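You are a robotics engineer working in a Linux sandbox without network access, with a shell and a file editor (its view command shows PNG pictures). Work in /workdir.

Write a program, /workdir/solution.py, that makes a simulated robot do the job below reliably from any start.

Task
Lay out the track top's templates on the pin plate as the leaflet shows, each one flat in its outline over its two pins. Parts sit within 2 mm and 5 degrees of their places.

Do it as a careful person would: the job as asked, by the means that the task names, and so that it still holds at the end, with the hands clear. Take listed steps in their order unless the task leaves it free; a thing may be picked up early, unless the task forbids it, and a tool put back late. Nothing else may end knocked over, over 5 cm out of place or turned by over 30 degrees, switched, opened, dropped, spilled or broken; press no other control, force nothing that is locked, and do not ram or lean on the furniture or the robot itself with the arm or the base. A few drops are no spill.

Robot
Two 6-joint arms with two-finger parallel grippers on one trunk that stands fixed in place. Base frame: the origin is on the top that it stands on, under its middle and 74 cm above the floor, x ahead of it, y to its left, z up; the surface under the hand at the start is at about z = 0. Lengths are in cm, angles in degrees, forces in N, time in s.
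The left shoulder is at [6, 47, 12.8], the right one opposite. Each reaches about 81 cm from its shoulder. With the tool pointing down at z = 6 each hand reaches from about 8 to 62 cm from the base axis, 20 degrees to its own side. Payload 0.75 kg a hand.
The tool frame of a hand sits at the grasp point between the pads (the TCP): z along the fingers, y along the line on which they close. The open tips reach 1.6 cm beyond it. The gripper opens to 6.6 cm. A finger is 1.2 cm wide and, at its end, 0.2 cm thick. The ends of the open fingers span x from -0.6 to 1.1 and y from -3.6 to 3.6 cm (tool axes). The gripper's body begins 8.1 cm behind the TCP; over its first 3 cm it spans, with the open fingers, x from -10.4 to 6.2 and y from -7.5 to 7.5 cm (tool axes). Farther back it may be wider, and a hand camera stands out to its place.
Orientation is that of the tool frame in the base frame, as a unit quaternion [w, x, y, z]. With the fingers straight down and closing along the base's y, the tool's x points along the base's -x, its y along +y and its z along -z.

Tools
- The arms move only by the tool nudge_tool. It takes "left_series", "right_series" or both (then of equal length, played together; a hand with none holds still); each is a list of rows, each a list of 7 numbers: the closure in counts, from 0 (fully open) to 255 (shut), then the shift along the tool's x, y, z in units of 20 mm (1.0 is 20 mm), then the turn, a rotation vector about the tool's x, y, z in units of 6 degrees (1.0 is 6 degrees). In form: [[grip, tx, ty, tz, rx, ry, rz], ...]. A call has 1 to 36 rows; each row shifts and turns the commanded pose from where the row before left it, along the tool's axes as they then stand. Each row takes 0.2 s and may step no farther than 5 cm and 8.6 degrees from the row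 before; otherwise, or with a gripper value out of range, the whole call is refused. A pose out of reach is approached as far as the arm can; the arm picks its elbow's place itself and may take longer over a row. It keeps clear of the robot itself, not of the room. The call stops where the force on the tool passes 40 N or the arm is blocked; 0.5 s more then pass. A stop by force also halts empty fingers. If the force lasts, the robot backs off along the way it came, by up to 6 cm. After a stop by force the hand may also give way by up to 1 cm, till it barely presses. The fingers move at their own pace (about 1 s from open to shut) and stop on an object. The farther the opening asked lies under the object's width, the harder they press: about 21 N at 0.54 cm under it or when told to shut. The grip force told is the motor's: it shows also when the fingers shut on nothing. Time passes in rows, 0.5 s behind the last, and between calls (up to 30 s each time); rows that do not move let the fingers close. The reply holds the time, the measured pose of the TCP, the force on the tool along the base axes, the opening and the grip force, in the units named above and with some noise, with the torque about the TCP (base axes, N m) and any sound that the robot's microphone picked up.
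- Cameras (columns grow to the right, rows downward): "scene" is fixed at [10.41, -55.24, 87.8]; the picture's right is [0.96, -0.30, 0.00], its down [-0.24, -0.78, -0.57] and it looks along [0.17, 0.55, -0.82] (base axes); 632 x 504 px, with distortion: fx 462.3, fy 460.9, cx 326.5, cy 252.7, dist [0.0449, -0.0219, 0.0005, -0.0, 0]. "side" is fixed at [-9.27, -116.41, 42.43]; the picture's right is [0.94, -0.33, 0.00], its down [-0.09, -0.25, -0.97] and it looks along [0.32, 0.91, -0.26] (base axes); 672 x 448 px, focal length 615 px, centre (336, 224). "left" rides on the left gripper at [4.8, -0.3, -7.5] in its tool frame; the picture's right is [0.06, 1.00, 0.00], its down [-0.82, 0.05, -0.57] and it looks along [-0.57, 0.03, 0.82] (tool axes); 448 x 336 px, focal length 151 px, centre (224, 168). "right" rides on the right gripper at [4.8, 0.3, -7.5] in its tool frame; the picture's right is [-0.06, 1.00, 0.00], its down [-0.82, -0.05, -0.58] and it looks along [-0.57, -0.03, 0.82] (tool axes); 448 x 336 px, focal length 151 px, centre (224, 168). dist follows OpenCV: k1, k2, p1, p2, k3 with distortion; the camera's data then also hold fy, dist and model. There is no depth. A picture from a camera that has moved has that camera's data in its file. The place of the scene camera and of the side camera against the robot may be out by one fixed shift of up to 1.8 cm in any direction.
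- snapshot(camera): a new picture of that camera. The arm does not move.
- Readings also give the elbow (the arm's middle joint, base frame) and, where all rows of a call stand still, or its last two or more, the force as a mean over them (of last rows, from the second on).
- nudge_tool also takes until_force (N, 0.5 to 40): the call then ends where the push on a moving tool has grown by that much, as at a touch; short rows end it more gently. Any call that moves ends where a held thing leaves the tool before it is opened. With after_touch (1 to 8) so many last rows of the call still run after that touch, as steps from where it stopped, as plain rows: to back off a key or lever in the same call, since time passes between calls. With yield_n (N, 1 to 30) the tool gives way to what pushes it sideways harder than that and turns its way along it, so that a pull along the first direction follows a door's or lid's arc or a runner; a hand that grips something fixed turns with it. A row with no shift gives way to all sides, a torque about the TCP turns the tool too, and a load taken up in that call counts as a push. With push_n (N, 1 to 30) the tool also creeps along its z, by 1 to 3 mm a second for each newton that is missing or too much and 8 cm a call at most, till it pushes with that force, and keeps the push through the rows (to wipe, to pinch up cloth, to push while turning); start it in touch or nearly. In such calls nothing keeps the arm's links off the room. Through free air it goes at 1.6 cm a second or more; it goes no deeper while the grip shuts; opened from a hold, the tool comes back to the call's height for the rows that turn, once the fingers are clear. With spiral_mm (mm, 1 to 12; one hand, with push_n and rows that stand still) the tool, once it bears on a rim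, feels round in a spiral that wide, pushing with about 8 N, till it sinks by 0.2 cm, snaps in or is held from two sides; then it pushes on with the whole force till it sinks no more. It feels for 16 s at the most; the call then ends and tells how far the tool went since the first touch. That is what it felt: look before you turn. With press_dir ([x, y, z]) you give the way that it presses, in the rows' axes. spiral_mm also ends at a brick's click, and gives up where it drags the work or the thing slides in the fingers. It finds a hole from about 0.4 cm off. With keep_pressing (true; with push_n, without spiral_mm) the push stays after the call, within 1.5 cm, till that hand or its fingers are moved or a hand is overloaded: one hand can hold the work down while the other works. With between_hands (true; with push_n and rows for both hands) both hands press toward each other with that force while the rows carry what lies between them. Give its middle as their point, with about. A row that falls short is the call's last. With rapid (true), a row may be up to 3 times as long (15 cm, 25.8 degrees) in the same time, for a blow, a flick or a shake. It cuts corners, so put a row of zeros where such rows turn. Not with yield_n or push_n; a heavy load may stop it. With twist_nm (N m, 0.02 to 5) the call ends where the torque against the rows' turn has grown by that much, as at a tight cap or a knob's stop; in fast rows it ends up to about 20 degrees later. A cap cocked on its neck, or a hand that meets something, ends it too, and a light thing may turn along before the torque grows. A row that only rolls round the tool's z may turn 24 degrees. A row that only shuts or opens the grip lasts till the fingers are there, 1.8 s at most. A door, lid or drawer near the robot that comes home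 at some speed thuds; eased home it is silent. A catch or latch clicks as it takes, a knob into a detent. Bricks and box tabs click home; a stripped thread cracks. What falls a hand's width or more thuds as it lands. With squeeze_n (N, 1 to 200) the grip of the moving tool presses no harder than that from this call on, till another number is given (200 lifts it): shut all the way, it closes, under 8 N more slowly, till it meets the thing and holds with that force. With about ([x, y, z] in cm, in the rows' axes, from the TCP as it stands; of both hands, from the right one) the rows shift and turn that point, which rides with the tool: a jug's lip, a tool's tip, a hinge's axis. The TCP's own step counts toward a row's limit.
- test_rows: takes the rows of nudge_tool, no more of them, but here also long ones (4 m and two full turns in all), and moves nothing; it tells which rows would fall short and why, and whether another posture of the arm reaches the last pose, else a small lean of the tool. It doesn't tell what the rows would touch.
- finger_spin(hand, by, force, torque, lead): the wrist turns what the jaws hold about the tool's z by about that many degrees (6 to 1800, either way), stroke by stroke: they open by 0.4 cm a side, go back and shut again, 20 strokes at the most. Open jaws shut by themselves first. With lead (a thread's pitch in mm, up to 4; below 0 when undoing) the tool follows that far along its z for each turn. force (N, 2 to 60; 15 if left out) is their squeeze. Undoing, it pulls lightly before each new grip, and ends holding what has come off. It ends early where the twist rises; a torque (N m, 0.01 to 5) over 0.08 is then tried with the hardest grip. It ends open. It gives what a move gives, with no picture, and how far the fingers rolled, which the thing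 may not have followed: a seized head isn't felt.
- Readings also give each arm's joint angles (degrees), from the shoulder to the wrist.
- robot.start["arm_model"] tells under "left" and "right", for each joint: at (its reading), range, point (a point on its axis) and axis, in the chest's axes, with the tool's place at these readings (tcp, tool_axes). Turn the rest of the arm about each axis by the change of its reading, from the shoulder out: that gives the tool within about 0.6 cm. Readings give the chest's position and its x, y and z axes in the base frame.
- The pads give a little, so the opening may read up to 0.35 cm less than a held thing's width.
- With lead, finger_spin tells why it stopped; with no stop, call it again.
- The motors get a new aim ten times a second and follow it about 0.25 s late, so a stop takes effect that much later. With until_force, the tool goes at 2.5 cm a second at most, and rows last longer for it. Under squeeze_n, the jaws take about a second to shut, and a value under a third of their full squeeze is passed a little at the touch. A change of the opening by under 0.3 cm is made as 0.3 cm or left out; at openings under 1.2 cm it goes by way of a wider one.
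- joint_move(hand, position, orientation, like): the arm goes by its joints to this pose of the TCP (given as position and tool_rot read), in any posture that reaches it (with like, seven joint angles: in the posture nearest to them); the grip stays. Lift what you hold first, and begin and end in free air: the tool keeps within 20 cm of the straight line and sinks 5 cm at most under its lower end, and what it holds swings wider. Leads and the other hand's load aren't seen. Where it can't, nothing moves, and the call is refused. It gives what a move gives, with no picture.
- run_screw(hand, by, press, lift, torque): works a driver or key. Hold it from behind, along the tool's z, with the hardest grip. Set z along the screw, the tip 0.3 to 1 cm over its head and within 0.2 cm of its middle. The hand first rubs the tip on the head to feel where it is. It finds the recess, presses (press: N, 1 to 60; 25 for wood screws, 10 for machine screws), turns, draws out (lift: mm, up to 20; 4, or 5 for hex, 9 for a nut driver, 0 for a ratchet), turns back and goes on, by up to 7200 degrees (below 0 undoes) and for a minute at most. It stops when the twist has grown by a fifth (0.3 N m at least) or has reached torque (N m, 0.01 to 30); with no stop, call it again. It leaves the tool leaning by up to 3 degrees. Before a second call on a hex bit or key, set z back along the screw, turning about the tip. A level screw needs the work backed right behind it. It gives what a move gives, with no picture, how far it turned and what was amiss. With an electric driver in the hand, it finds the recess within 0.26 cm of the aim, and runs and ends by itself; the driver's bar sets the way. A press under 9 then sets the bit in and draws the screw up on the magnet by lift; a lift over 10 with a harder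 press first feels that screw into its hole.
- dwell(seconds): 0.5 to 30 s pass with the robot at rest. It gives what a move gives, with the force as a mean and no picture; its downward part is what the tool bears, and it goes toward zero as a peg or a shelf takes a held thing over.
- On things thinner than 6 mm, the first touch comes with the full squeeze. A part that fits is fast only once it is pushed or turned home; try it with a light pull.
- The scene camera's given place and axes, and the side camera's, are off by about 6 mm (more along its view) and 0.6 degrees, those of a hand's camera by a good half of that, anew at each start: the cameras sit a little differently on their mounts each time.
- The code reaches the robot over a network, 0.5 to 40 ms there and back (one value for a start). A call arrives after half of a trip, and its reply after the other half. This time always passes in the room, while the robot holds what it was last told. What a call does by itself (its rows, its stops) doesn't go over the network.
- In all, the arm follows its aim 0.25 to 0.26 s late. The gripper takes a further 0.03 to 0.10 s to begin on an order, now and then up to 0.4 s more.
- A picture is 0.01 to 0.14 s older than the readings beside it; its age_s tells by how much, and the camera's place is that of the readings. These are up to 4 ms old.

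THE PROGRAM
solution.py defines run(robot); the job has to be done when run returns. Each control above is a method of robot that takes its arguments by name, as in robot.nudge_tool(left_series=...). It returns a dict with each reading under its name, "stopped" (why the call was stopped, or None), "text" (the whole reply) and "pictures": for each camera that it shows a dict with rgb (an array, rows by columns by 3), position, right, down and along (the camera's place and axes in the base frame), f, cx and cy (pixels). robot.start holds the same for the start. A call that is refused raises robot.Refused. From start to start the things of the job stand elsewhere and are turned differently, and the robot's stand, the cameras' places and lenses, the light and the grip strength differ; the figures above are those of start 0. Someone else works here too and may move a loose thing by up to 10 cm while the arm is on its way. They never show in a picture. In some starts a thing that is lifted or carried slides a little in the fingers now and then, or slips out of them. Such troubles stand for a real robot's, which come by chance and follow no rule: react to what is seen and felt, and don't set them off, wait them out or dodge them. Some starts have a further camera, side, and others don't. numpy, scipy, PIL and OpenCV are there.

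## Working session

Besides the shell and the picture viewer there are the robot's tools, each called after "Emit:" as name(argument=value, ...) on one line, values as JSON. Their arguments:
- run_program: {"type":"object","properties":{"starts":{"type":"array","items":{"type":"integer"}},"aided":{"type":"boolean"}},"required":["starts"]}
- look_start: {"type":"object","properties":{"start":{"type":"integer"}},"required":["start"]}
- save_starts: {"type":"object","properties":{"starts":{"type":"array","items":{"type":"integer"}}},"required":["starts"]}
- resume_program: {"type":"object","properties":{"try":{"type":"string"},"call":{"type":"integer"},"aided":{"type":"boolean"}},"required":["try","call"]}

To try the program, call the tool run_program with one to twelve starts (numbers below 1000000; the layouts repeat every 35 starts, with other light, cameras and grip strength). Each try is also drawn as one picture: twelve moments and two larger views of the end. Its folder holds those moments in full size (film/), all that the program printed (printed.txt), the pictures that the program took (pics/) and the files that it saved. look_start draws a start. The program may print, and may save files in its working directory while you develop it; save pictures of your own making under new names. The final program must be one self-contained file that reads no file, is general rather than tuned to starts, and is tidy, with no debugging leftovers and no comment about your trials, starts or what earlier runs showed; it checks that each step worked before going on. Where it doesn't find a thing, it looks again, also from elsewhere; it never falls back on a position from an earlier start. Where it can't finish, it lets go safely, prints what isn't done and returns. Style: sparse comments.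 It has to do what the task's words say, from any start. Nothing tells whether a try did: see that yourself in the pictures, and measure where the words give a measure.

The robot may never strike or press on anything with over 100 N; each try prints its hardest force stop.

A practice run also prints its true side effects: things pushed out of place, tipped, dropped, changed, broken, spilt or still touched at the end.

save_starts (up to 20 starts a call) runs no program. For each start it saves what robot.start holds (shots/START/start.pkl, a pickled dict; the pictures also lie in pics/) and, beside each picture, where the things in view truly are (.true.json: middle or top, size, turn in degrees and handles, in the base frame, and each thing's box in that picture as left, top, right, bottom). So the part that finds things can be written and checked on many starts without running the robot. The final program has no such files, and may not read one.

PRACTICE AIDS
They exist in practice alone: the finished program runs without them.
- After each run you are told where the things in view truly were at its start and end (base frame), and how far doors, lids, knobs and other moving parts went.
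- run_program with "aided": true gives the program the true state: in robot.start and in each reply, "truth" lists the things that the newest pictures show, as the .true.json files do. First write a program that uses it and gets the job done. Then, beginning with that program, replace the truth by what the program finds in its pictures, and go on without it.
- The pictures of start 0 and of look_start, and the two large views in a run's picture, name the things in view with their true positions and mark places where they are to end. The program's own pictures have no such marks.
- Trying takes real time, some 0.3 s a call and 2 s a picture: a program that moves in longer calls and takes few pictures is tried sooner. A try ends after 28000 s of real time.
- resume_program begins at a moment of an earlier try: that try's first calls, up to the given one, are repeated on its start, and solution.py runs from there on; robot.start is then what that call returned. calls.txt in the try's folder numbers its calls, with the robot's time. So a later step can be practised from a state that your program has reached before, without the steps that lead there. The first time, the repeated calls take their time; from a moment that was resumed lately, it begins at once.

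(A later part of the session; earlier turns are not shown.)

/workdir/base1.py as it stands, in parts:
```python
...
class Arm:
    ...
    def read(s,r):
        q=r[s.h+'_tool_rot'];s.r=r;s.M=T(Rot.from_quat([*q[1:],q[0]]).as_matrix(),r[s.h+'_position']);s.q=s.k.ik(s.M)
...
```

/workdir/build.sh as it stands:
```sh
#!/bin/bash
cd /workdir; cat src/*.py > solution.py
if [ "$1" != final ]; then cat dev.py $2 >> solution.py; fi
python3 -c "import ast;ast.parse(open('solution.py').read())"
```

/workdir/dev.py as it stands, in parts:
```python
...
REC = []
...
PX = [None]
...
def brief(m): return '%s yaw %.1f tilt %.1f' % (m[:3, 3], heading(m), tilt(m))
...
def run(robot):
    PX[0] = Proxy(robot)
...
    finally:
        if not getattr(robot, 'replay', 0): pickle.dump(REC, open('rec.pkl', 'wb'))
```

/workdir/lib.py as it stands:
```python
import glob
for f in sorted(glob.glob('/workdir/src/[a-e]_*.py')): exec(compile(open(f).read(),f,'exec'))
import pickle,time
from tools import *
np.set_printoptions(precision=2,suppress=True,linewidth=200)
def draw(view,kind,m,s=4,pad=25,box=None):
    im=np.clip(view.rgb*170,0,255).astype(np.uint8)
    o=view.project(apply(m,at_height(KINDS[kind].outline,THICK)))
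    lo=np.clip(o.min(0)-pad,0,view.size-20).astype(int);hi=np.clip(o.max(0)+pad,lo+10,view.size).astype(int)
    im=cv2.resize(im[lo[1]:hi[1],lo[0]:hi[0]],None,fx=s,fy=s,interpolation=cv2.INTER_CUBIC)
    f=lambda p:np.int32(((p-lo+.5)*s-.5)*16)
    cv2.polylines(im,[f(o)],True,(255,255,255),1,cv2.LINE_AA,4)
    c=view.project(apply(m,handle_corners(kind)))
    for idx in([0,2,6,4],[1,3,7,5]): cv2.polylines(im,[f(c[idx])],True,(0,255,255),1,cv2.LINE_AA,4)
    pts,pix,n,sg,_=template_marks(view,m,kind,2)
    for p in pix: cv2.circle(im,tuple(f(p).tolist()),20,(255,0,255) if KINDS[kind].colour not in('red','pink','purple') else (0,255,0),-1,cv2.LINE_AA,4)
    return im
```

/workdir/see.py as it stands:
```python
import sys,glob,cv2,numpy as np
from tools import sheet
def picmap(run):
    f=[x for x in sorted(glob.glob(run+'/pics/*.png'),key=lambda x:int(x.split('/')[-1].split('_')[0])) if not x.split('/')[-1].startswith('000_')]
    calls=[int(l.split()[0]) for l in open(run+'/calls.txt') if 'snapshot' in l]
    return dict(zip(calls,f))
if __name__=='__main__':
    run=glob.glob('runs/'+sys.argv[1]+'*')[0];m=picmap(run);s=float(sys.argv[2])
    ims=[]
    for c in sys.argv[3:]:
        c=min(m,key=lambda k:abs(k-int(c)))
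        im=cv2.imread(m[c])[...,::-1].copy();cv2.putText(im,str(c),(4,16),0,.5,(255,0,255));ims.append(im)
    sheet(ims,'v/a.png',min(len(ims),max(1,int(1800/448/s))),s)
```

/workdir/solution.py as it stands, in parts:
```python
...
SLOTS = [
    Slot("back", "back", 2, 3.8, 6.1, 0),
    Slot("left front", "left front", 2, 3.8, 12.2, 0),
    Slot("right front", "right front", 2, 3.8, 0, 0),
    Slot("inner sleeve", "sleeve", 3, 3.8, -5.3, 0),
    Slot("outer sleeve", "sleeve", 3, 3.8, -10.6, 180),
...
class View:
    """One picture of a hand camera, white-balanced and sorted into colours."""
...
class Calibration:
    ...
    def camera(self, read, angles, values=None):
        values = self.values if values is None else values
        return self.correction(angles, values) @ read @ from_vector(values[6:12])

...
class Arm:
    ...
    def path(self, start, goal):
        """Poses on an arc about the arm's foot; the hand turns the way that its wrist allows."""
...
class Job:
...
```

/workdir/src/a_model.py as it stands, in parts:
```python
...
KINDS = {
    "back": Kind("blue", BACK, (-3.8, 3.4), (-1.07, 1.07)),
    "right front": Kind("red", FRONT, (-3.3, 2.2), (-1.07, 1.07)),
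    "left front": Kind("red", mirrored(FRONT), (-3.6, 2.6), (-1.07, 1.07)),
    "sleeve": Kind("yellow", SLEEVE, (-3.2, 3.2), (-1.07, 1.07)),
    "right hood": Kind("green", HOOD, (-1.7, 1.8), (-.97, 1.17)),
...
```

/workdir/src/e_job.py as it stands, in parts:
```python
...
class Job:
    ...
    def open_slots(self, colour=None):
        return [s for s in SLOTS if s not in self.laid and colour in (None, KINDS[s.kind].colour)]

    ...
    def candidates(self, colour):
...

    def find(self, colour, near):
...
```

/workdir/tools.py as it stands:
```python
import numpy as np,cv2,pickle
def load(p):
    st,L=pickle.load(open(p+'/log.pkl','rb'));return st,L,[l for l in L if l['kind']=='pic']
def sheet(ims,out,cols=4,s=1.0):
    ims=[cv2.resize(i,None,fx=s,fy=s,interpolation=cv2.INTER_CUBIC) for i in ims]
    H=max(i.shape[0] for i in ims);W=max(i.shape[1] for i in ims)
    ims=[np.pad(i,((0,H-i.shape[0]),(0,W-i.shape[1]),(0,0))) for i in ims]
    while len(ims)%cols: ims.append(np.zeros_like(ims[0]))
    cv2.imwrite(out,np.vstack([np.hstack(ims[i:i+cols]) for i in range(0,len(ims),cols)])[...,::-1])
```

Emit:
run_program(starts=[0,1,2,3], aided=true)

```text
start 0: the program ran to its end; ended at 415 s after 407 calls; force stops 0; side effects: none; picture: runs/009_start0/film.png
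truly, at the start (base frame, cm): back template middle [26.7, 25.2, 1.9], turned 99.0 degrees; left front template middle [26.1, -28.5, 1.9], turned 93.0 degrees; right front template middle [23.2, 40.5, 1.7], turned 31.0 degrees; sleeve template middle [45.8, 21.6, 1.9], turned -72.0 degrees; sleeve template middle [20.7, -37.1, 1.9], turned 158.0 degrees; left hood template middle [39.0, -21.8, 1.9], turned -80.0 degrees; right hood template middle [38.1, 39.7, 1.9], turned 64.0 degrees; pocket template middle [47.1, 35.5, 1.9], turned 33.0 degrees; pocket template middle [42.0, -34.3, 1.9], turned 162.0 degrees; collar template middle [50.4, -30.0, 1.9], turned 85.0 degrees; hem band template middle [47.5, -9.1, 1.9], turned 1.0 degrees; pin plate middle [31.0, 0.5, 1.9], turned -90.0 degrees; lay plan board middle [36.2, 0.5, 0.5], turned -90.0 degrees; lay plan leaflet middle [63.9, 0.7, 13.3], turned -91.0 degrees
truly, at the end (base frame, cm): back template middle [34.8, 6.6, 3.1], turned -90.0 degrees; left front template middle [34.8, 12.7, 3.1], turned -90.0 degrees; right front template middle [34.8, 0.5, 3.1], turned -90.0 degrees; sleeve template middle [34.8, -4.8, 3.1], turned -90.0 degrees; sleeve template middle [34.8, -10.1, 3.1], turned 90.0 degrees; left hood template middle [26.4, 12.2, 3.1], turned -90.0 degrees; right hood template middle [26.5, 7.3, 3.1], turned -90.0 degrees; pocket template middle [27.7, 2.5, 3.1], turned -89.0 degrees; pocket template middle [27.6, -1.5, 3.1], turned -90.0 degrees; collar template middle [28.0, -8.7, 3.1], turned 180.0 degrees; hem band template middle [24.0, -1.2, 3.1], turned 0.0 degrees; ribbon reel middle [36.7, -71.0, 1.0], turned -75.0 degrees
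s]   aim -0.5 at [0.02 0.01 0.01] [-0.5 -0.1 -0.1] miss 0.03 slid 0.08 0.2 fit 24 0.92 0.76 corr [-0.05 -0.01  0.04] F [0.1, -2.7, 12.7]
[346 354s] is_laid first pocket True [ 0.06  0.01 -0.06] [ 0.  -1.4  0.9] 81 1.00
[346 354s] plan hem band [16.51 -9.65  0.9 ] yaw 90.8 tilt 0.8 112 -> 0.10 right gyaw 0 lean 0 hem band
[358 371s]   meas slid 0.06 0.3 fit 77 0.95 0.88
[358 371s] picked width 1.12 held dev [ 0.01 -0.29  0.07] [-0.03 -0.03  0.05]
[360 374s]   aim 3.7 at [0.   0.07 3.39] [-0.1  1.   0.2] miss 0.09 slid 0.12 0.8 fit 71 0.93 0.87 corr [ 0. -0. -0.] F [3.5, 7.6, 0.1]
[362 375s]   aim 2.2 at [-0.01 -0.01  2.41] [-0.  -0.  -0.1] miss 0.02 slid 0.05 0.1 fit 76 0.96 0.89 corr [ 0. -0.  0.] F [0.8, 6.3, -0.9]
[364 375s]   aim 1.6 at [ 0.01 -0.04  2.01] [-0.1 -0.5 -0.1] miss 0.05 slid 0.02 0.1 fit 74 0.94 0.87 corr [ 0.  0. -0.] F [0.7, 1.3, 1.6]
[366 376s]   aim 1.1 at [-0.04  0.02  0.65] [ 0.2  0.3 -0.2] miss 0.06 slid 0.06 0.1 fit 70 0.95 0.88 corr [-0.  0.  0.] F [0.4, 2.9, 2.8]
[368 377s]   aim 0.4 at [-0.05  0.04  0.12] [0.3 0.2 0.1] miss 0.07 slid 0.05 0.1 fit 68 0.88 0.82 corr [ 0.  0. -0.] F [-0.1, 2.0, 2.5]
[372 380s] is_laid hem band True [-0.05  0.05 -0.03] [ 0.4 -0.3  0.1] 146 0.96
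[372 380s] plan collar [ 19.18 -30.6    1.37] yaw -5.0 tilt 5.9 56 -> 0.02 right gyaw 180 lean 0 collar
[387 393s]   meas slid 0.33 2.2 fit 44 0.81 0.68
[387 393s] picked width 1.12 held dev [ 0.42 -1.59  0.55] [-0.01  0.06 -0.13]
[390 402s]   aim 3.7 at [-0.04  0.13  3.66] [ 0.3 -0.3 -0. ] miss 0.14 slid 0.04 0.7 fit 46 0.87 0.71 corr [0. 0. 0.] F [2.0, 4.1, -0.2]
[392 403s]   aim 2.2 at [0.08 0.07 2.02] [-0.   0.5 -0.1] miss 0.11 slid 0.10 0.5 fit 44 0.83 0.71 corr [ 0.  0. -0.] F [0.3, 0.9, 2.1]
[394 404s]   aim 1.6 at [-0.01 -0.05  1.3 ] [-0.1  0.6 -0.4] miss 0.07 slid 0.01 0.6 fit 32 0.80 0.71 corr [ 0. -0. -0.] F [0.5, 2.5, 2.1]
[396 405s]   aim 1.1 at [ 0.06 -0.    1.04] [0.3 0.2 0.1] miss 0.06 slid 0.04 0.1 fit 37 0.93 0.82 corr [ 0.  0. -0.] F [1.7, 4.6, 1.4]
[398 406s]   aim 0.4 at [0.04 0.01 0.55] [ 0.  -0.4  0.1] miss 0.04 slid 0.05 0.1 fit 31 0.76 0.68 corr [0. 0. 0.] F [1.6, 3.0, 3.3]
[400 406s]   aim -0.1 at [-0.04 -0.04 -0.01] [0.9 5.1 0.1] miss 0.06 slid 0.45 5.6 fit 34 0.79 0.72 corr [ 0.  0. -0.] F [-1.5, -0.4, 6.3]
[402 407s]   aim -0.5 at [ 0.02 -0.06  0.06] [-0.5  0.3 -0. ] miss 0.07 slid 0.07 0.5 fit 30 0.75 0.68 corr [-0.  0.  0.] F [2.5, 4.5, 2.4]
[406 410s] is_laid collar True [-0.03 -0.11 -0.15] [-1.1  3.6  0.1] 89 0.80
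not done: []

start 1: the program crashed; ended at 297 s after 273 calls; force stops 0; side effects: none; picture: runs/009_start1/film.png
truly, at the start (base frame, cm): back template middle [26.7, 26.9, 1.9], turned 107.0 degrees; left front template middle [27.2, -20.7, 1.9], turned -95.0 degrees; right front template middle [20.0, 40.4, 1.7], turned 45.0 degrees; sleeve template middle [47.9, 16.7, 1.9], turned -34.0 degrees; sleeve template middle [29.4, -32.0, 1.9], turned 174.0 degrees; left hood template middle [46.2, -12.2, 1.9], turned 75.0 degrees; right hood template middle [49.4, 39.8, 1.8], turned 3.0 degrees; pocket template middle [50.6, 29.8, 1.9], turned -65.0 degrees; pocket template middle [53.7, -33.7, 1.5], turned 149.0 degrees; collar template middle [46.3, -37.7, 1.9], turned -9.0 degrees; hem band template middle [46.8, -19.4, 1.9], turned 74.0 degrees; pin plate middle [31.0, 0.5, 1.9], turned -90.0 degrees; lay plan board middle [36.2, 0.5, 0.5], turned -90.0 degrees; lay plan leaflet middle [64.6, 3.7, 13.3], turned -89.0 degrees
truly, at the end (base frame, cm): back template middle [34.8, 6.5, 3.1], turned -90.0 degrees; left front template middle [34.8, 12.7, 3.1], turned -90.0 degrees; right front template middle [34.8, 0.5, 3.1], turned -90.0 degrees; sleeve template middle [34.8, -4.8, 3.1], turned -90.0 degrees; sleeve template middle [34.8, -10.1, 3.1], turned 90.0 degrees; left hood template middle [26.5, 12.2, 3.1], turned -90.0 degrees; right hood template middle [49.4, 39.8, 1.8], turned 3.0 degrees; pocket template middle [50.6, 29.8, 1.9], turned -65.0 degrees; pocket template middle [53.7, -33.7, 1.5], turned 149.0 degrees; collar template middle [46.3, -37.7, 1.9], turned -9.0 degrees; hem band template middle [46.8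, -19.4, 1.9], turned 74.0 degrees; pin plate middle [31.0, 0.5, 1.9], turned -90.0 degrees; lay plan board middle [36.2, 0.5, 0.5], turned -90.0 degrees; ribbon reel middle [36.7, -71.0, 1.0], turned -75.0 degrees; lay plan leaflet middle [64.6, 3.7, 13.3], turned -89.0 degrees; thread stand board middle [24.3, 0.5, -30.5], turned -90.0 degrees
-14.7   0.    0. ] yaw 0.0 tilt 0.0 1000 -> 0.00 left gyaw 0 lean 0 left hood
[253 287s]   meas slid 0.12 0.4 fit 48 0.92 0.81
[253 287s] picked width 1.08 held dev [ 0.12 -0.36 -0.01] [-0.16  0.02  0.16]
[255 289s]   aim 3.7 at [ 0.   -0.05  3.44] [ 0.2  0.2 -0. ] miss 0.06 slid 0.06 0.3 fit 50 0.98 0.86 corr [-0.08 -0.04  0.04] F [3.8, -6.0, -1.4]
[257 290s]   aim 2.2 at [0.15 0.12 2.38] [-0.5 -0.2 -0.1] miss 0.20 slid 0.04 0.2 fit 48 0.94 0.84 corr [-0.07  0.01  0.02] F [1.1, -0.8, 2.4]
[259 290s]   aim 1.6 at [0.   0.18 1.3 ] [0.5 0.2 0. ] miss 0.18 slid 0.02 0.1 fit 48 0.96 0.87 corr [-0.06 -0.01 -0.  ] F [-1.4, 1.4, -0.2]
[261 291s]   aim 1.1 at [-0.14 -0.06  1.02] [-0.2 -0.3  0.1] miss 0.16 slid 0.04 0.5 fit 47 0.94 0.85 corr [-0.07  0.02 -0.  ] F [-0.1, -1.9, 2.5]
[263 292s]   aim 1.1 at [-0.14  0.19  1.01] [ 0.1 -0.3  0.2] miss 0.24 slid 0.04 0.2 fit 47 0.96 0.87 corr [-0.08 -0.02  0.  ] F [-2.5, 3.1, -0.7]
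[265 293s]   aim 1.1 at [ 0.06 -0.06  1.25] [0.2 0.2 0. ] miss 0.08 slid 0.02 0.4 fit 48 0.94 0.84 corr [-0.09  0.03 -0.01] F [-2.5, 4.0, -0.8]
[267 294s]   aim 0.4 at [ 0.08 -0.1   0.73] [-0.4 -0.5  0.1] miss 0.13 slid 0.02 0.4 fit 47 0.94 0.86 corr [-0.07  0.01  0.01] F [-0.5, -0.9, 5.5]
[269 294s]   aim -0.1 at [ 0.04 -0.05  0.07] [-0.4 -0.2  0. ] miss 0.06 slid 0.04 0.2 fit 45 0.88 0.82 corr [-0.08 -0.03  0.01] F [-0.2, -0.7, 2.5]
[273 297s] is_laid left hood True [ 0.05 -0.04 -0.04] [ 0.5 -0.7  0.2] 106 0.99
Traceback (most recent call last):
  File "solution.py", line 1130, in run
    try: _run(PX[0])
         ~~~~^^^^^^^
  File "solution.py", line 1058, in run
    job.work()
    ~~~~~~~~^^
  File "solution.py", line 1046, in work
    self.move_one(sighting)
    ~~~~~~~~~~~~~^^^^^^^^^^
  File "solution.py", line 1008, in move_one
    sighting, plan = self.close_in(sighting)
                     ~~~~~~~~~~~~~^^^^^^^^^^
  File "solution.py", line 902, in close_in
    plan = self.plan(sighting)
  File "solution.py", line 1091, in g
    r = f(s, *a, **k)
  File "solution.py", line 886, in plan
    slot = self.choose_slot(sighting)
  File "solution.py", line 865, in choose_slot
    return slots[-1] if sighting.pose[1, 3] > (twins[0].pose[1, 3] if twins else 0) else slots[0]
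           ~~~~~^^^^
IndexError: list index out of range

start 2: the program ran to its end; ended at 462 s after 465 calls; force stops 0; side effects: none; picture: runs/009_start2/film.png
truly, at the start (base frame, cm): back template middle [24.5, 23.0, 1.9], turned 57.0 degrees; left front template middle [20.9, -21.4, 1.9], turned 80.0 degrees; right front template middle [20.3, 36.4, 1.9], turned -54.0 degrees; sleeve template middle [47.1, 21.8, 1.9], turned -165.0 degrees; sleeve template middle [29.0, -29.9, 1.9], turned -84.0 degrees; left hood template middle [39.9, -19.2, 1.9], turned 99.0 degrees; right hood template middle [31.7, 35.4, 1.9], turned -61.0 degrees; pocket template middle [42.4, 36.0, 1.9], turned 104.0 degrees; pocket template middle [39.8, -33.7, 1.9], turned -167.0 degrees; collar template middle [38.8, -39.7, 1.4], turned -90.0 degrees; hem band template middle [49.0, 6.6, 1.9], turned -148.0 degrees; pin plate middle [31.0, 0.5, 1.9], turned -90.0 degrees; lay plan board middle [36.2, 0.5, 0.5], turned -90.0 degrees; lay plan leaflet middle [63.7, 0.5, 13.3], turned -90.0 degrees
truly, at the end (base frame, cm): back template middle [34.8, 6.6, 3.1], turned -90.0 degrees; left front template middle [34.8, 12.7, 3.1], turned -90.0 degrees; right front template middle [34.8, 0.5, 3.1], turned -90.0 degrees; sleeve template middle [34.8, -4.8, 3.1], turned -90.0 degrees; sleeve template middle [34.8, -10.2, 3.1], turned 90.0 degrees; left hood template middle [26.5, 12.2, 3.1], turned -90.0 degrees; right hood template middle [26.4, 7.3, 3.1], turned -90.0 degrees; pocket template middle [27.6, 2.5, 3.1], turned -90.0 degrees; pocket template middle [27.6, -1.5, 3.1], turned -90.0 degrees; collar template middle [27.9, -8.7, 3.1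], turned 180.0 degrees; hem band template middle [24.0, -1.2, 3.1], turned 0.0 degrees; ribbon reel middle [36.7, -71.0, 1.0], turned -75.0 degrees
 F [3.9, -9.7, 0.1]
[416 422s]   aim 2.2 at [0.14 0.02 2.42] [ 0.1 -0.3 -0.4] miss 0.15 slid 0.02 0.1 fit 80 0.98 0.91 corr [0. 0. 0.] F [2.1, -8.8, -0.6]
[418 423s]   aim 1.6 at [-0.06  0.03  1.8 ] [-0.3  0.3  0. ] miss 0.06 slid 0.01 0.1 fit 75 0.96 0.89 corr [-0. -0.  0.] F [1.7, -5.9, 1.1]
[420 424s]   aim 1.1 at [-0.02  0.08  1.36] [-0.2  0.3  0. ] miss 0.08 slid 0.04 0.1 fit 70 0.96 0.89 corr [-0. -0.  0.] F [0.4, -0.4, 1.9]
[422 424s]   aim 1.1 at [0.14 0.12 0.79] [ 0.  -0.3  0.1] miss 0.19 slid 0.05 0.1 fit 66 1.00 0.94 corr [-0. -0.  0.] F [-2.8, 6.1, 2.1]
[424 425s]   aim 1.1 at [ 0.09 -0.13  0.96] [ 0.1 -0.2  0.2] miss 0.17 slid 0.05 0.0 fit 68 0.97 0.91 corr [0. 0. 0.] F [-3.2, 7.6, -0.4]
[426 426s]   aim 1.1 at [-0.14 -0.08  1.05] [ 0.1 -0.   0.1] miss 0.16 slid 0.06 0.1 fit 71 0.96 0.90 corr [ 0.  0. -0.] F [0.5, -1.7, 1.0]
[428 427s]   aim 1.1 at [-0.06 -0.05  1.03] [ 0.1 -0.2  0. ] miss 0.08 slid 0.03 0.1 fit 71 0.96 0.89 corr [ 0.  0. -0.] F [2.0, -4.7, -0.3]
[430 428s]   aim 0.4 at [-0.    0.06  0.41] [ 0.2 -0.1 -0.1] miss 0.07 slid 0.05 0.1 fit 67 0.97 0.91 corr [ 0. -0.  0.] F [1.9, -4.9, 1.0]
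[432 428s]   aim -0.1 at [-0.01  0.07 -0.03] [ 0.  -0.  -0.1] miss 0.08 slid 0.04 0.2 fit 58 0.87 0.81 corr [ 0. -0.  0.] F [2.1, -6.9, 9.6]
[436 432s] is_laid hem band True [0.03 0.06 0.01] [-0.1 -0.3 -0.1] 141 0.93
[436 432s] plan collar [  7.75 -39.48   0.88] yaw -179.8 tilt 21.4 57 -> 0.23 right gyaw 180 lean 0 collar
[448 447s]   meas slid 0.06 1.6 fit 48 0.89 0.75
[448 447s] picked width 1.10 held dev [0.32 1.03 1.24] [-0.14  0.07  0.19]
[450 450s]   aim 3.7 at [-0.19 -0.02  3.4 ] [-0.2  1.   0.5] miss 0.19 slid 0.09 0.6 fit 42 0.78 0.66 corr [0. 0. 0.] F [-3.2, -5.2, -1.8]
[452 451s]   aim 2.2 at [-0.03  0.08  2.2 ] [ 0.2 -0.2 -0.7] miss 0.11 slid 0.03 0.4 fit 41 0.76 0.66 corr [0. 0. 0.] F [-0.2, 1.0, 1.6]
[454 452s]   aim 1.6 at [-0.13  0.05  1.57] [-0.1  0.  -0.4] miss 0.15 slid 0.02 0.3 fit 35 0.83 0.72 corr [0. 0. 0.] F [1.1, 1.3, 1.6]
[456 453s]   aim 1.1 at [ 0.02 -0.06  1.12] [-0.2 -0.1 -0.2] miss 0.08 slid 0.04 0.1 fit 37 0.90 0.79 corr [ 0. -0. -0.] F [0.2, 1.3, 1.8]
[458 454s]   aim 0.4 at [ 0.06 -0.02  0.47] [ 0.  -0.1  0.2] miss 0.06 slid 0.03 0.2 fit 34 0.85 0.75 corr [ 0. -0. -0.] F [1.1, 1.2, 3.3]
[460 455s]   aim -0.1 at [ 0.02 -0.02  0.13] [-0.1 -0.1  0.3] miss 0.04 slid 0.04 0.1 fit 31 0.78 0.70 corr [ 0.  0. -0.] F [0.8, -0.4, 14.4]
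[464 458s] is_laid collar True [-0.06 -0.03 -0.46] [-3.3  4.9  0.3] 80 0.72
not done: []

start 3: the program ran to its end; ended at 415 s after 419 calls; force stops 0; side effects: none; picture: runs/009_start3/film.png
truly, at the start (base frame, cm): back template middle [18.8, 23.2, 1.7], turned 159.0 degrees; left front template middle [24.5, -20.2, 1.9], turned -68.0 degrees; right front template middle [20.7, 36.8, 1.9], turned 40.0 degrees; sleeve template middle [38.8, 22.7, 1.9], turned 30.0 degrees; sleeve template middle [24.9, -39.1, 1.8], turned -22.0 degrees; left hood template middle [47.2, -14.4, 1.9], turned 36.0 degrees; right hood template middle [44.8, 40.4, 1.7], turned -16.0 degrees; pocket template middle [36.5, 34.6, 1.9], turned 94.0 degrees; pocket template middle [42.5, -22.1, 1.9], turned 96.0 degrees; collar template middle [46.5, -29.8, 1.9], turned 131.0 degrees; hem band template middle [49.1, 0.0, 1.9], turned -175.0 degrees; pin plate middle [31.0, 0.5, 1.9], turned -90.0 degrees; lay plan board middle [36.2, 0.5, 0.5], turned -90.0 degrees; lay plan leaflet middle [64.6, -0.6, 13.3], turned -88.0 degrees
truly, at the end (base frame, cm): back template middle [34.8, 6.6, 3.1], turned -90.0 degrees; left front template middle [34.8, 12.7, 3.1], turned -90.0 degrees; right front template middle [34.8, 0.5, 3.1], turned -90.0 degrees; sleeve template middle [34.8, -4.8, 3.1], turned -90.0 degrees; sleeve template middle [34.8, -10.1, 3.1], turned 90.0 degrees; left hood template middle [26.5, 12.2, 3.1], turned -90.0 degrees; right hood template middle [26.5, 7.3, 3.1], turned -90.0 degrees; pocket template middle [27.6, 2.5, 3.1], turned -90.0 degrees; pocket template middle [27.7, -1.5, 3.1], turned -90.0 degrees; collar template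 middle [27.9, -8.7, 3.1], turned -180.0 degrees; hem band template middle [24.0, -1.3, 3.1], turned -180.0 degrees; ribbon reel middle [36.7, -71.0, 1.0], turned -75.0 degrees
im -0.1 at [0.04 0.01 0.01] [ 0.1  0.  -0. ] miss 0.04 slid 0.08 0.1 fit 25 0.89 0.75 corr [-0.02 -0.03 -0.06] F [-1.2, 0.4, 5.3]
[358 351s] is_laid second pocket True [ 0.05  0.01 -0.03] [-0.2  0.1 -0.3] 81 1.00
[358 351s] plan hem band [18.07 -0.35  0.93] yaw 95.0 tilt 0.8 108 -> 2.74 left gyaw 180 lean -30 hem band
[374 372s]   meas slid 0.08 0.6 fit 62 0.74 0.63
[374 372s] picked width 1.08 held dev [0.15 0.56 0.05] [-0.04 -0.01 -0.29]
[376 375s]   aim 3.7 at [-0.07 -0.09  3.65] [ 0.1 -0.2  0.1] miss 0.12 slid 0.05 0.1 fit 57 0.79 0.70 corr [ 0.04  0.04 -0.01] F [4.0, -5.4, 0.1]
[378 376s]   aim 2.2 at [0.09 0.1  1.92] [-0.  -0.3 -0.3] miss 0.16 slid 0.02 0.1 fit 64 0.82 0.74 corr [ 0. -0. -0.] F [0.2, 0.2, 1.7]
[380 376s]   aim 1.6 at [0.11 0.05 1.3 ] [ 0.2 -0.4  0.1] miss 0.12 slid 0.04 0.1 fit 63 0.81 0.72 corr [ 0. -0.  0.] F [0.1, -0.8, 2.0]
[382 377s]   aim 1.1 at [0.03 0.04 1.1 ] [ 0.2 -0.2  0.3] miss 0.07 slid 0.03 0.1 fit 65 0.88 0.79 corr [ 0.  0. -0.] F [0.1, -0.5, 1.5]
[384 378s]   aim 0.4 at [-0.09  0.02  0.45] [ 0.2  0.3 -0.3] miss 0.10 slid 0.02 0.1 fit 61 0.91 0.82 corr [-0.  0.  0.] F [0.7, -0.7, 1.1]
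[386 379s]   aim -0.1 at [-0.24  0.01 -0.03] [ 0.2 -0.2 -0.1] miss 0.25 slid 0.17 0.4 fit 55 0.77 0.72 corr [-0. -0.  0.] F [-0.8, 1.3, 3.0]
[390 382s] is_laid hem band True [-0.11 -0.06 -0.09] [-0.3  0.6 -0. ] 123 0.87
[390 382s] plan collar [ 15.5  -30.21   1.02] yaw 40.6 tilt 1.8 59 -> 0.01 right gyaw 180 lean 0 collar
[402 399s]   meas slid 0.09 0.6 fit 36 0.67 0.53
[402 399s] picked width 1.08 held dev [0.21 0.03 0.41] [ 0.07 -0.01  0.11]
[404 402s]   aim 3.7 at [-0.11 -0.02  3.71] [-0.3 -0.3 -0.5] miss 0.12 slid 0.05 0.3 fit 47 0.87 0.69 corr [0. 0. 0.] F [2.8, 4.0, 0.1]
[406 403s]   aim 2.2 at [0.01 0.11 2.  ] [-0.   0.3  0.3] miss 0.12 slid 0.03 0.2 fit 46 0.85 0.71 corr [ 0. -0.  0.] F [0.4, 2.0, 1.1]
[408 404s]   aim 1.6 at [-0.02  0.05  1.41] [0.1 0.4 0.1] miss 0.06 slid 0.03 0.4 fit 37 0.84 0.72 corr [0. 0. 0.] F [0.7, 1.4, 2.2]
[410 405s]   aim 1.1 at [-0.05  0.    1.03] [0.1 0.1 0.1] miss 0.06 slid 0.03 0.3 fit 37 0.90 0.80 corr [ 0.  0. -0.] F [-0.1, 0.7, 1.5]
[412 406s]   aim 0.4 at [-0.01 -0.01  0.48] [-0.  -0.1 -0. ] miss 0.02 slid 0.04 0.2 fit 34 0.79 0.72 corr [-0.  0. -0.] F [0.2, 2.1, 2.0]
[414 406s]   aim -0.1 at [-0.04 -0.01  0.03] [ 0.2 -0.4 -0.2] miss 0.04 slid 0.03 0.2 fit 32 0.73 0.65 corr [ 0. -0.  0.] F [0.4, -0.1, 13.7]
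[418 410s] is_laid collar True [-0.05  0.01 -0.03] [ 1.   0.2 -0.2] 88 0.79
not done: []
```

```bash
cd /workdir && ls -la runs/009_start0 && python3 - <<'EOF'
p='dev.py';s=open(p).read()
s=s.replace("def log(*a): print('[%d %.0fs]' % (PX[0].n, PX[0].t), *a)","""import io, builtins
LOG = io.StringIO()
def log(*a): builtins.print('[%d %.0fs]' % (PX[0].n, PX[0].t), *a, file=LOG)
def print(*a):
    log('PRINT', *a); builtins.print('[%d]' % PX[0].n, *a)""")
s=s.replace("pickle.dump(REC, open('rec.pkl', 'wb'))","pickle.dump(REC, open('rec.pkl', 'wb')); open('log.txt', 'w').write(LOG.getvalue())")
open(p,'w').write(s)
EOF
cat > replay.py <<'EOF'
"""Re-runs a try's own program on its recorded replies and stores what the vision steps were given."""
import sys,glob,pickle,cv2,numpy as np,io,contextlib,os
from see import picmap
class Fake:
    replay=1
    class Refused(Exception): pass
    def __init__(s,run):
        s.rec=pickle.load(open(run+'/rec.pkl','rb'));s.start=s.rec[0][2];s.i=0;s.run=run
        s.files=list(picmap(run).values());s.k=0;s.last=None
    def __getattr__(s,name):
        def call(**k):
            s.i+=1;n,kk,r=s.rec[s.i]
            assert n==name,(n,name,s.i)
            if isinstance(r,str): raise s.Refused(r)
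            for c,p in r['pictures'].items():
                s.last=(s.files[s.k],dict(p),r.get('truth'),s.i);p['rgb']=cv2.imread(s.files[s.k])[...,::-1].copy();s.k+=1
            return r
        return call
def extract(run):
    g={'__name__':'sol'};exec(compile(open(run+'/solution.py').read(),'sol','exec'),g)
    R=Fake(run);D=[];Job=g['Job'];job=[None]
    i0=Job.__init__
    def init(s,*a): job[0]=s;i0(s,*a)
    Job.__init__=init
    def note(tag,view,**k): D.append(dict(tag=tag,run=run,file=R.last[0],pic=R.last[1],truth=R.last[2],call=R.last[3],camera=view.camera.copy(),laid=[s.name for s in job[0].laid],**k))
    fh=g['fit_held']
    def fit_held(view,kind,start,*a):
        r=fh(view,kind,start,*a);note('held',view,kind=kind,start=start,args=a);return r
    g['fit_held']=fit_held
    il=Job.is_laid
    def is_laid(s,view,slot): note('laid',view,slot=slot.name);return il(s,view,slot)
    Job.is_laid=is_laid
    si=Job.sight
    def sight(s,view,colour,*a): note('sight',view,colour=colour);return si(s,view,colour,*a)
    Job.sight=sight
    with contextlib.redirect_stdout(io.StringIO()):
        try: g['run'](R)
        except Exception as e: print(e,file=sys.stderr)
    pickle.dump(D,open(run+'/data.pkl','wb'));return D
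if __name__=='__main__':
    for pat in sys.argv[1:]:
        for run in sorted(glob.glob('runs/'+pat+'*')):
            if not os.path.exists(run+'/data.pkl'): print(run,len(extract(run)))
EOF
cat >> lib.py <<'EOF'
SL={s.name:s for s in SLOTS}
def data(*pats):
    return [d for p in pats for r in sorted(glob.glob('/workdir/runs/'+p+'*/data.pkl')) for d in pickle.load(open(r,'rb'))]
def view_of(d):
    v=View(dict(d['pic'],rgb=cv2.imread(d['file'])[...,::-1]));v.camera=d['camera'];return v
EOF
time python3 replay.py 009; grep -h is_laid runs/009*/printed.txt | cut -d' ' -f3- | sort
```

```text
total 1264
drwxr-xr-x  4 agent agent    4096 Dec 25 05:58 .
drwxr-xr-x 18 agent agent    4096 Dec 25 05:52 ..
-rw-r--r--  1 agent agent    8890 Jan  1  1970 calls.txt
drwxr-xr-x  2 agent agent    4096 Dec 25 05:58 film
-rw-r--r--  1 agent agent 1181711 Jan  1  1970 film.png
drwxr-xr-x  2 agent agent   12288 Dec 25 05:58 pics
-rw-r--r--  1 agent agent   16079 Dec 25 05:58 printed.txt
-rw-r--r--  1 agent agent   53452 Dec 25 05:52 solution.py
is_laid back True [ 0.   -0.06  0.04] [0.  0.5 0. ] 159 0.98
is_laid back True [ 0.06  0.04 -0.08] [ 2.1 -0.  -0.2] 137 0.84
is_laid back True [-0.06  0.07 -0.06] [ 1.   0.3 -0.3] 152 0.93
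is_laid back True [-0.07  0.04  0.15] [-0.2  0.5  0.1] 139 0.85
is_laid collar True [-0.03 -0.11 -0.15] [-1.1  3.6  0.1] 89 0.80
is_laid collar True [-0.05  0.01 -0.03] [ 1.   0.2 -0.2] 88 0.79
is_laid collar True [-0.06 -0.03 -0.46] [-3.3  4.9  0.3] 80 0.72
is_laid first pocket True [ 0.03 -0.04  0.04] [0.  0.2 0.1] 81 1.00
is_laid first pocket True [ 0.06  0.01 -0.06] [ 0.  -1.4  0.9] 81 1.00
is_laid first pocket True [ 0.06 -0.04 -0.06] [ 0.  -1.1 -0.1] 81 0.99
is_laid hem band True [-0.05  0.05 -0.03] [ 0.4 -0.3  0.1] 146 0.96
is_laid hem band True [-0.11 -0.06 -0.09] [-0.3  0.6 -0. ] 123 0.87
is_laid hem band True [0.03 0.06 0.01] [-0.1 -0.3 -0.1] 141 0.93
is_laid inner sleeve True [-0.03 -0.03  0.03] [-0.2 -0.1 -0.2] 134 1.00
is_laid inner sleeve True [0.01 0.   0.03] [-0.3 -0.1 -0. ] 134 1.00
is_laid inner sleeve True [0.05 0.05 0.06] [-0.3 -0.6 -0. ] 107 0.98
is_laid inner sleeve True [0.06 0.02 0.05] [ 0.2 -0.3 -0.2] 109 0.99
is_laid left front True [ 0.02  0.03 -0.01] [ 0.  -0.2  0.3] 134 0.98
is_laid left front True [ 0.02 -0.04 -0.  ] [-0.4 -0.3  0.1] 134 0.98
is_laid left front True [-0.   -0.04 -0.06] [-0.5  0.6 -0. ] 135 0.99
is_laid left front True [-0.05 -0.05 -0.04] [-0.8  0.6  0.1] 131 0.96
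is_laid left hood True [ 0.05  0.02 -0.03] [ 0.2 -0.9 -0.5] 96 0.96
is_laid left hood True [ 0.05 -0.03 -0.02] [-0.1 -0.5 -0. ] 106 0.99
is_laid left hood True [ 0.05 -0.04 -0.04] [ 0.5 -0.7  0.2] 106 0.99
is_laid left hood True [-0.01 -0.05 -0.03] [ 0.  -1.   0.3] 103 0.96
is_laid outer sleeve True [-0.05  0.04  0.02] [ 0.1  0.1 -0.3] 122 0.91
is_laid outer sleeve True [-0.05 -0.03  0.02] [-0.2 -0.6  0.1] 108 0.98
is_laid outer sleeve True [-0.05 -0.03 -0.01] [ 0.2 -0.1 -0.1] 109 0.99
is_laid outer sleeve True [0.05 0.05 0.04] [ 0.   0.1 -0. ] 127 0.95
is_laid right front True [ 0.01 -0.03  0.01] [-0.4  0.8 -0.3] 128 0.99
is_laid right front True [ 0.04 -0.05 -0.03] [-0.1  0.4 -0.2] 135 0.99
is_laid right front True [ 0.06 -0.05 -0.04] [ 0.1  0.7 -0.1] 134 0.98
is_laid right front True [-0.05  0.02 -0.03] [ 0.5 -0.3 -0. ] 137 1.00
is_laid right hood True [ 0.03 -0.   -0.05] [-0.   0.1  0. ] 92 0.99
is_laid right hood True [ 0.03 -0.03  0.04] [0.4 0.4 0.2] 90 0.97
is_laid right hood True [-0.02 -0.04 -0.06] [ 0.2 -0.1  0.2] 101 0.98
is_laid second pocket True [ 0.05  0.01 -0.03] [-0.2  0.1 -0.3] 81 1.00
is_laid second pocket True [ 0.05 -0.06 -0.05] [-0.9 -0.4 -0.3] 76 0.94
is_laid second pocket True [0.03 0.02 0.03] [-0.4  0.1  0.2] 80 0.99Traceback (most recent call last):
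  File "/workdir/replay.py", line 43, in <module>
    if not os.path.exists(run+'/data.pkl'): print(run,len(extract(run)))
                                                          ~~~~~~~^^^^^
  File "/workdir/replay.py", line 21, in extract
    R=Fake(run);D=[];Job=g['Job'];job=[None]
  File "/workdir/replay.py", line 8, in __init__
    s.rec=pickle.load(open(run+'/rec.pkl','rb'));s.start=s.rec[0][2];s.i=0;s.run=run
                      ~~~~^^^^^^^^^^^^^^^^^^^^^
FileNotFoundError: [Errno 2] No such file or directory: 'runs/009_start0/rec.pkl'

real	0m0.410s
user	0m0.552s
sys	0m0.048s
```

```bash
cd /workdir && python3 - <<'EOF'
p='dev.py';s=open(p).read()
s=s.replace("if not getattr(robot, 'replay', 0):","if type(robot).__name__ != 'Fake':")
open(p,'w').write(s)
p='src/e_job.py';s=open(p).read()
s=s.replace('''        return sorted((s for s in self.loose if KINDS[s.kind].colour == colour), key=lambda s: -s.weight)
''','''        """Known loose templates of a colour, the best seen first. From afar, mirror twins may be mixed up."""
        kinds = [s.kind for s in self.open_slots(colour)]
        known = sorted((s for s in self.loose if KINDS[s.kind].colour == colour), key=lambda s: -s.weight)
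        return [s if s.kind in kinds else s._replace(kind=kinds[0]) for s in known]
''')
open(p,'w').write(s)
EOF
./build.sh
```

```text
(no output)
```

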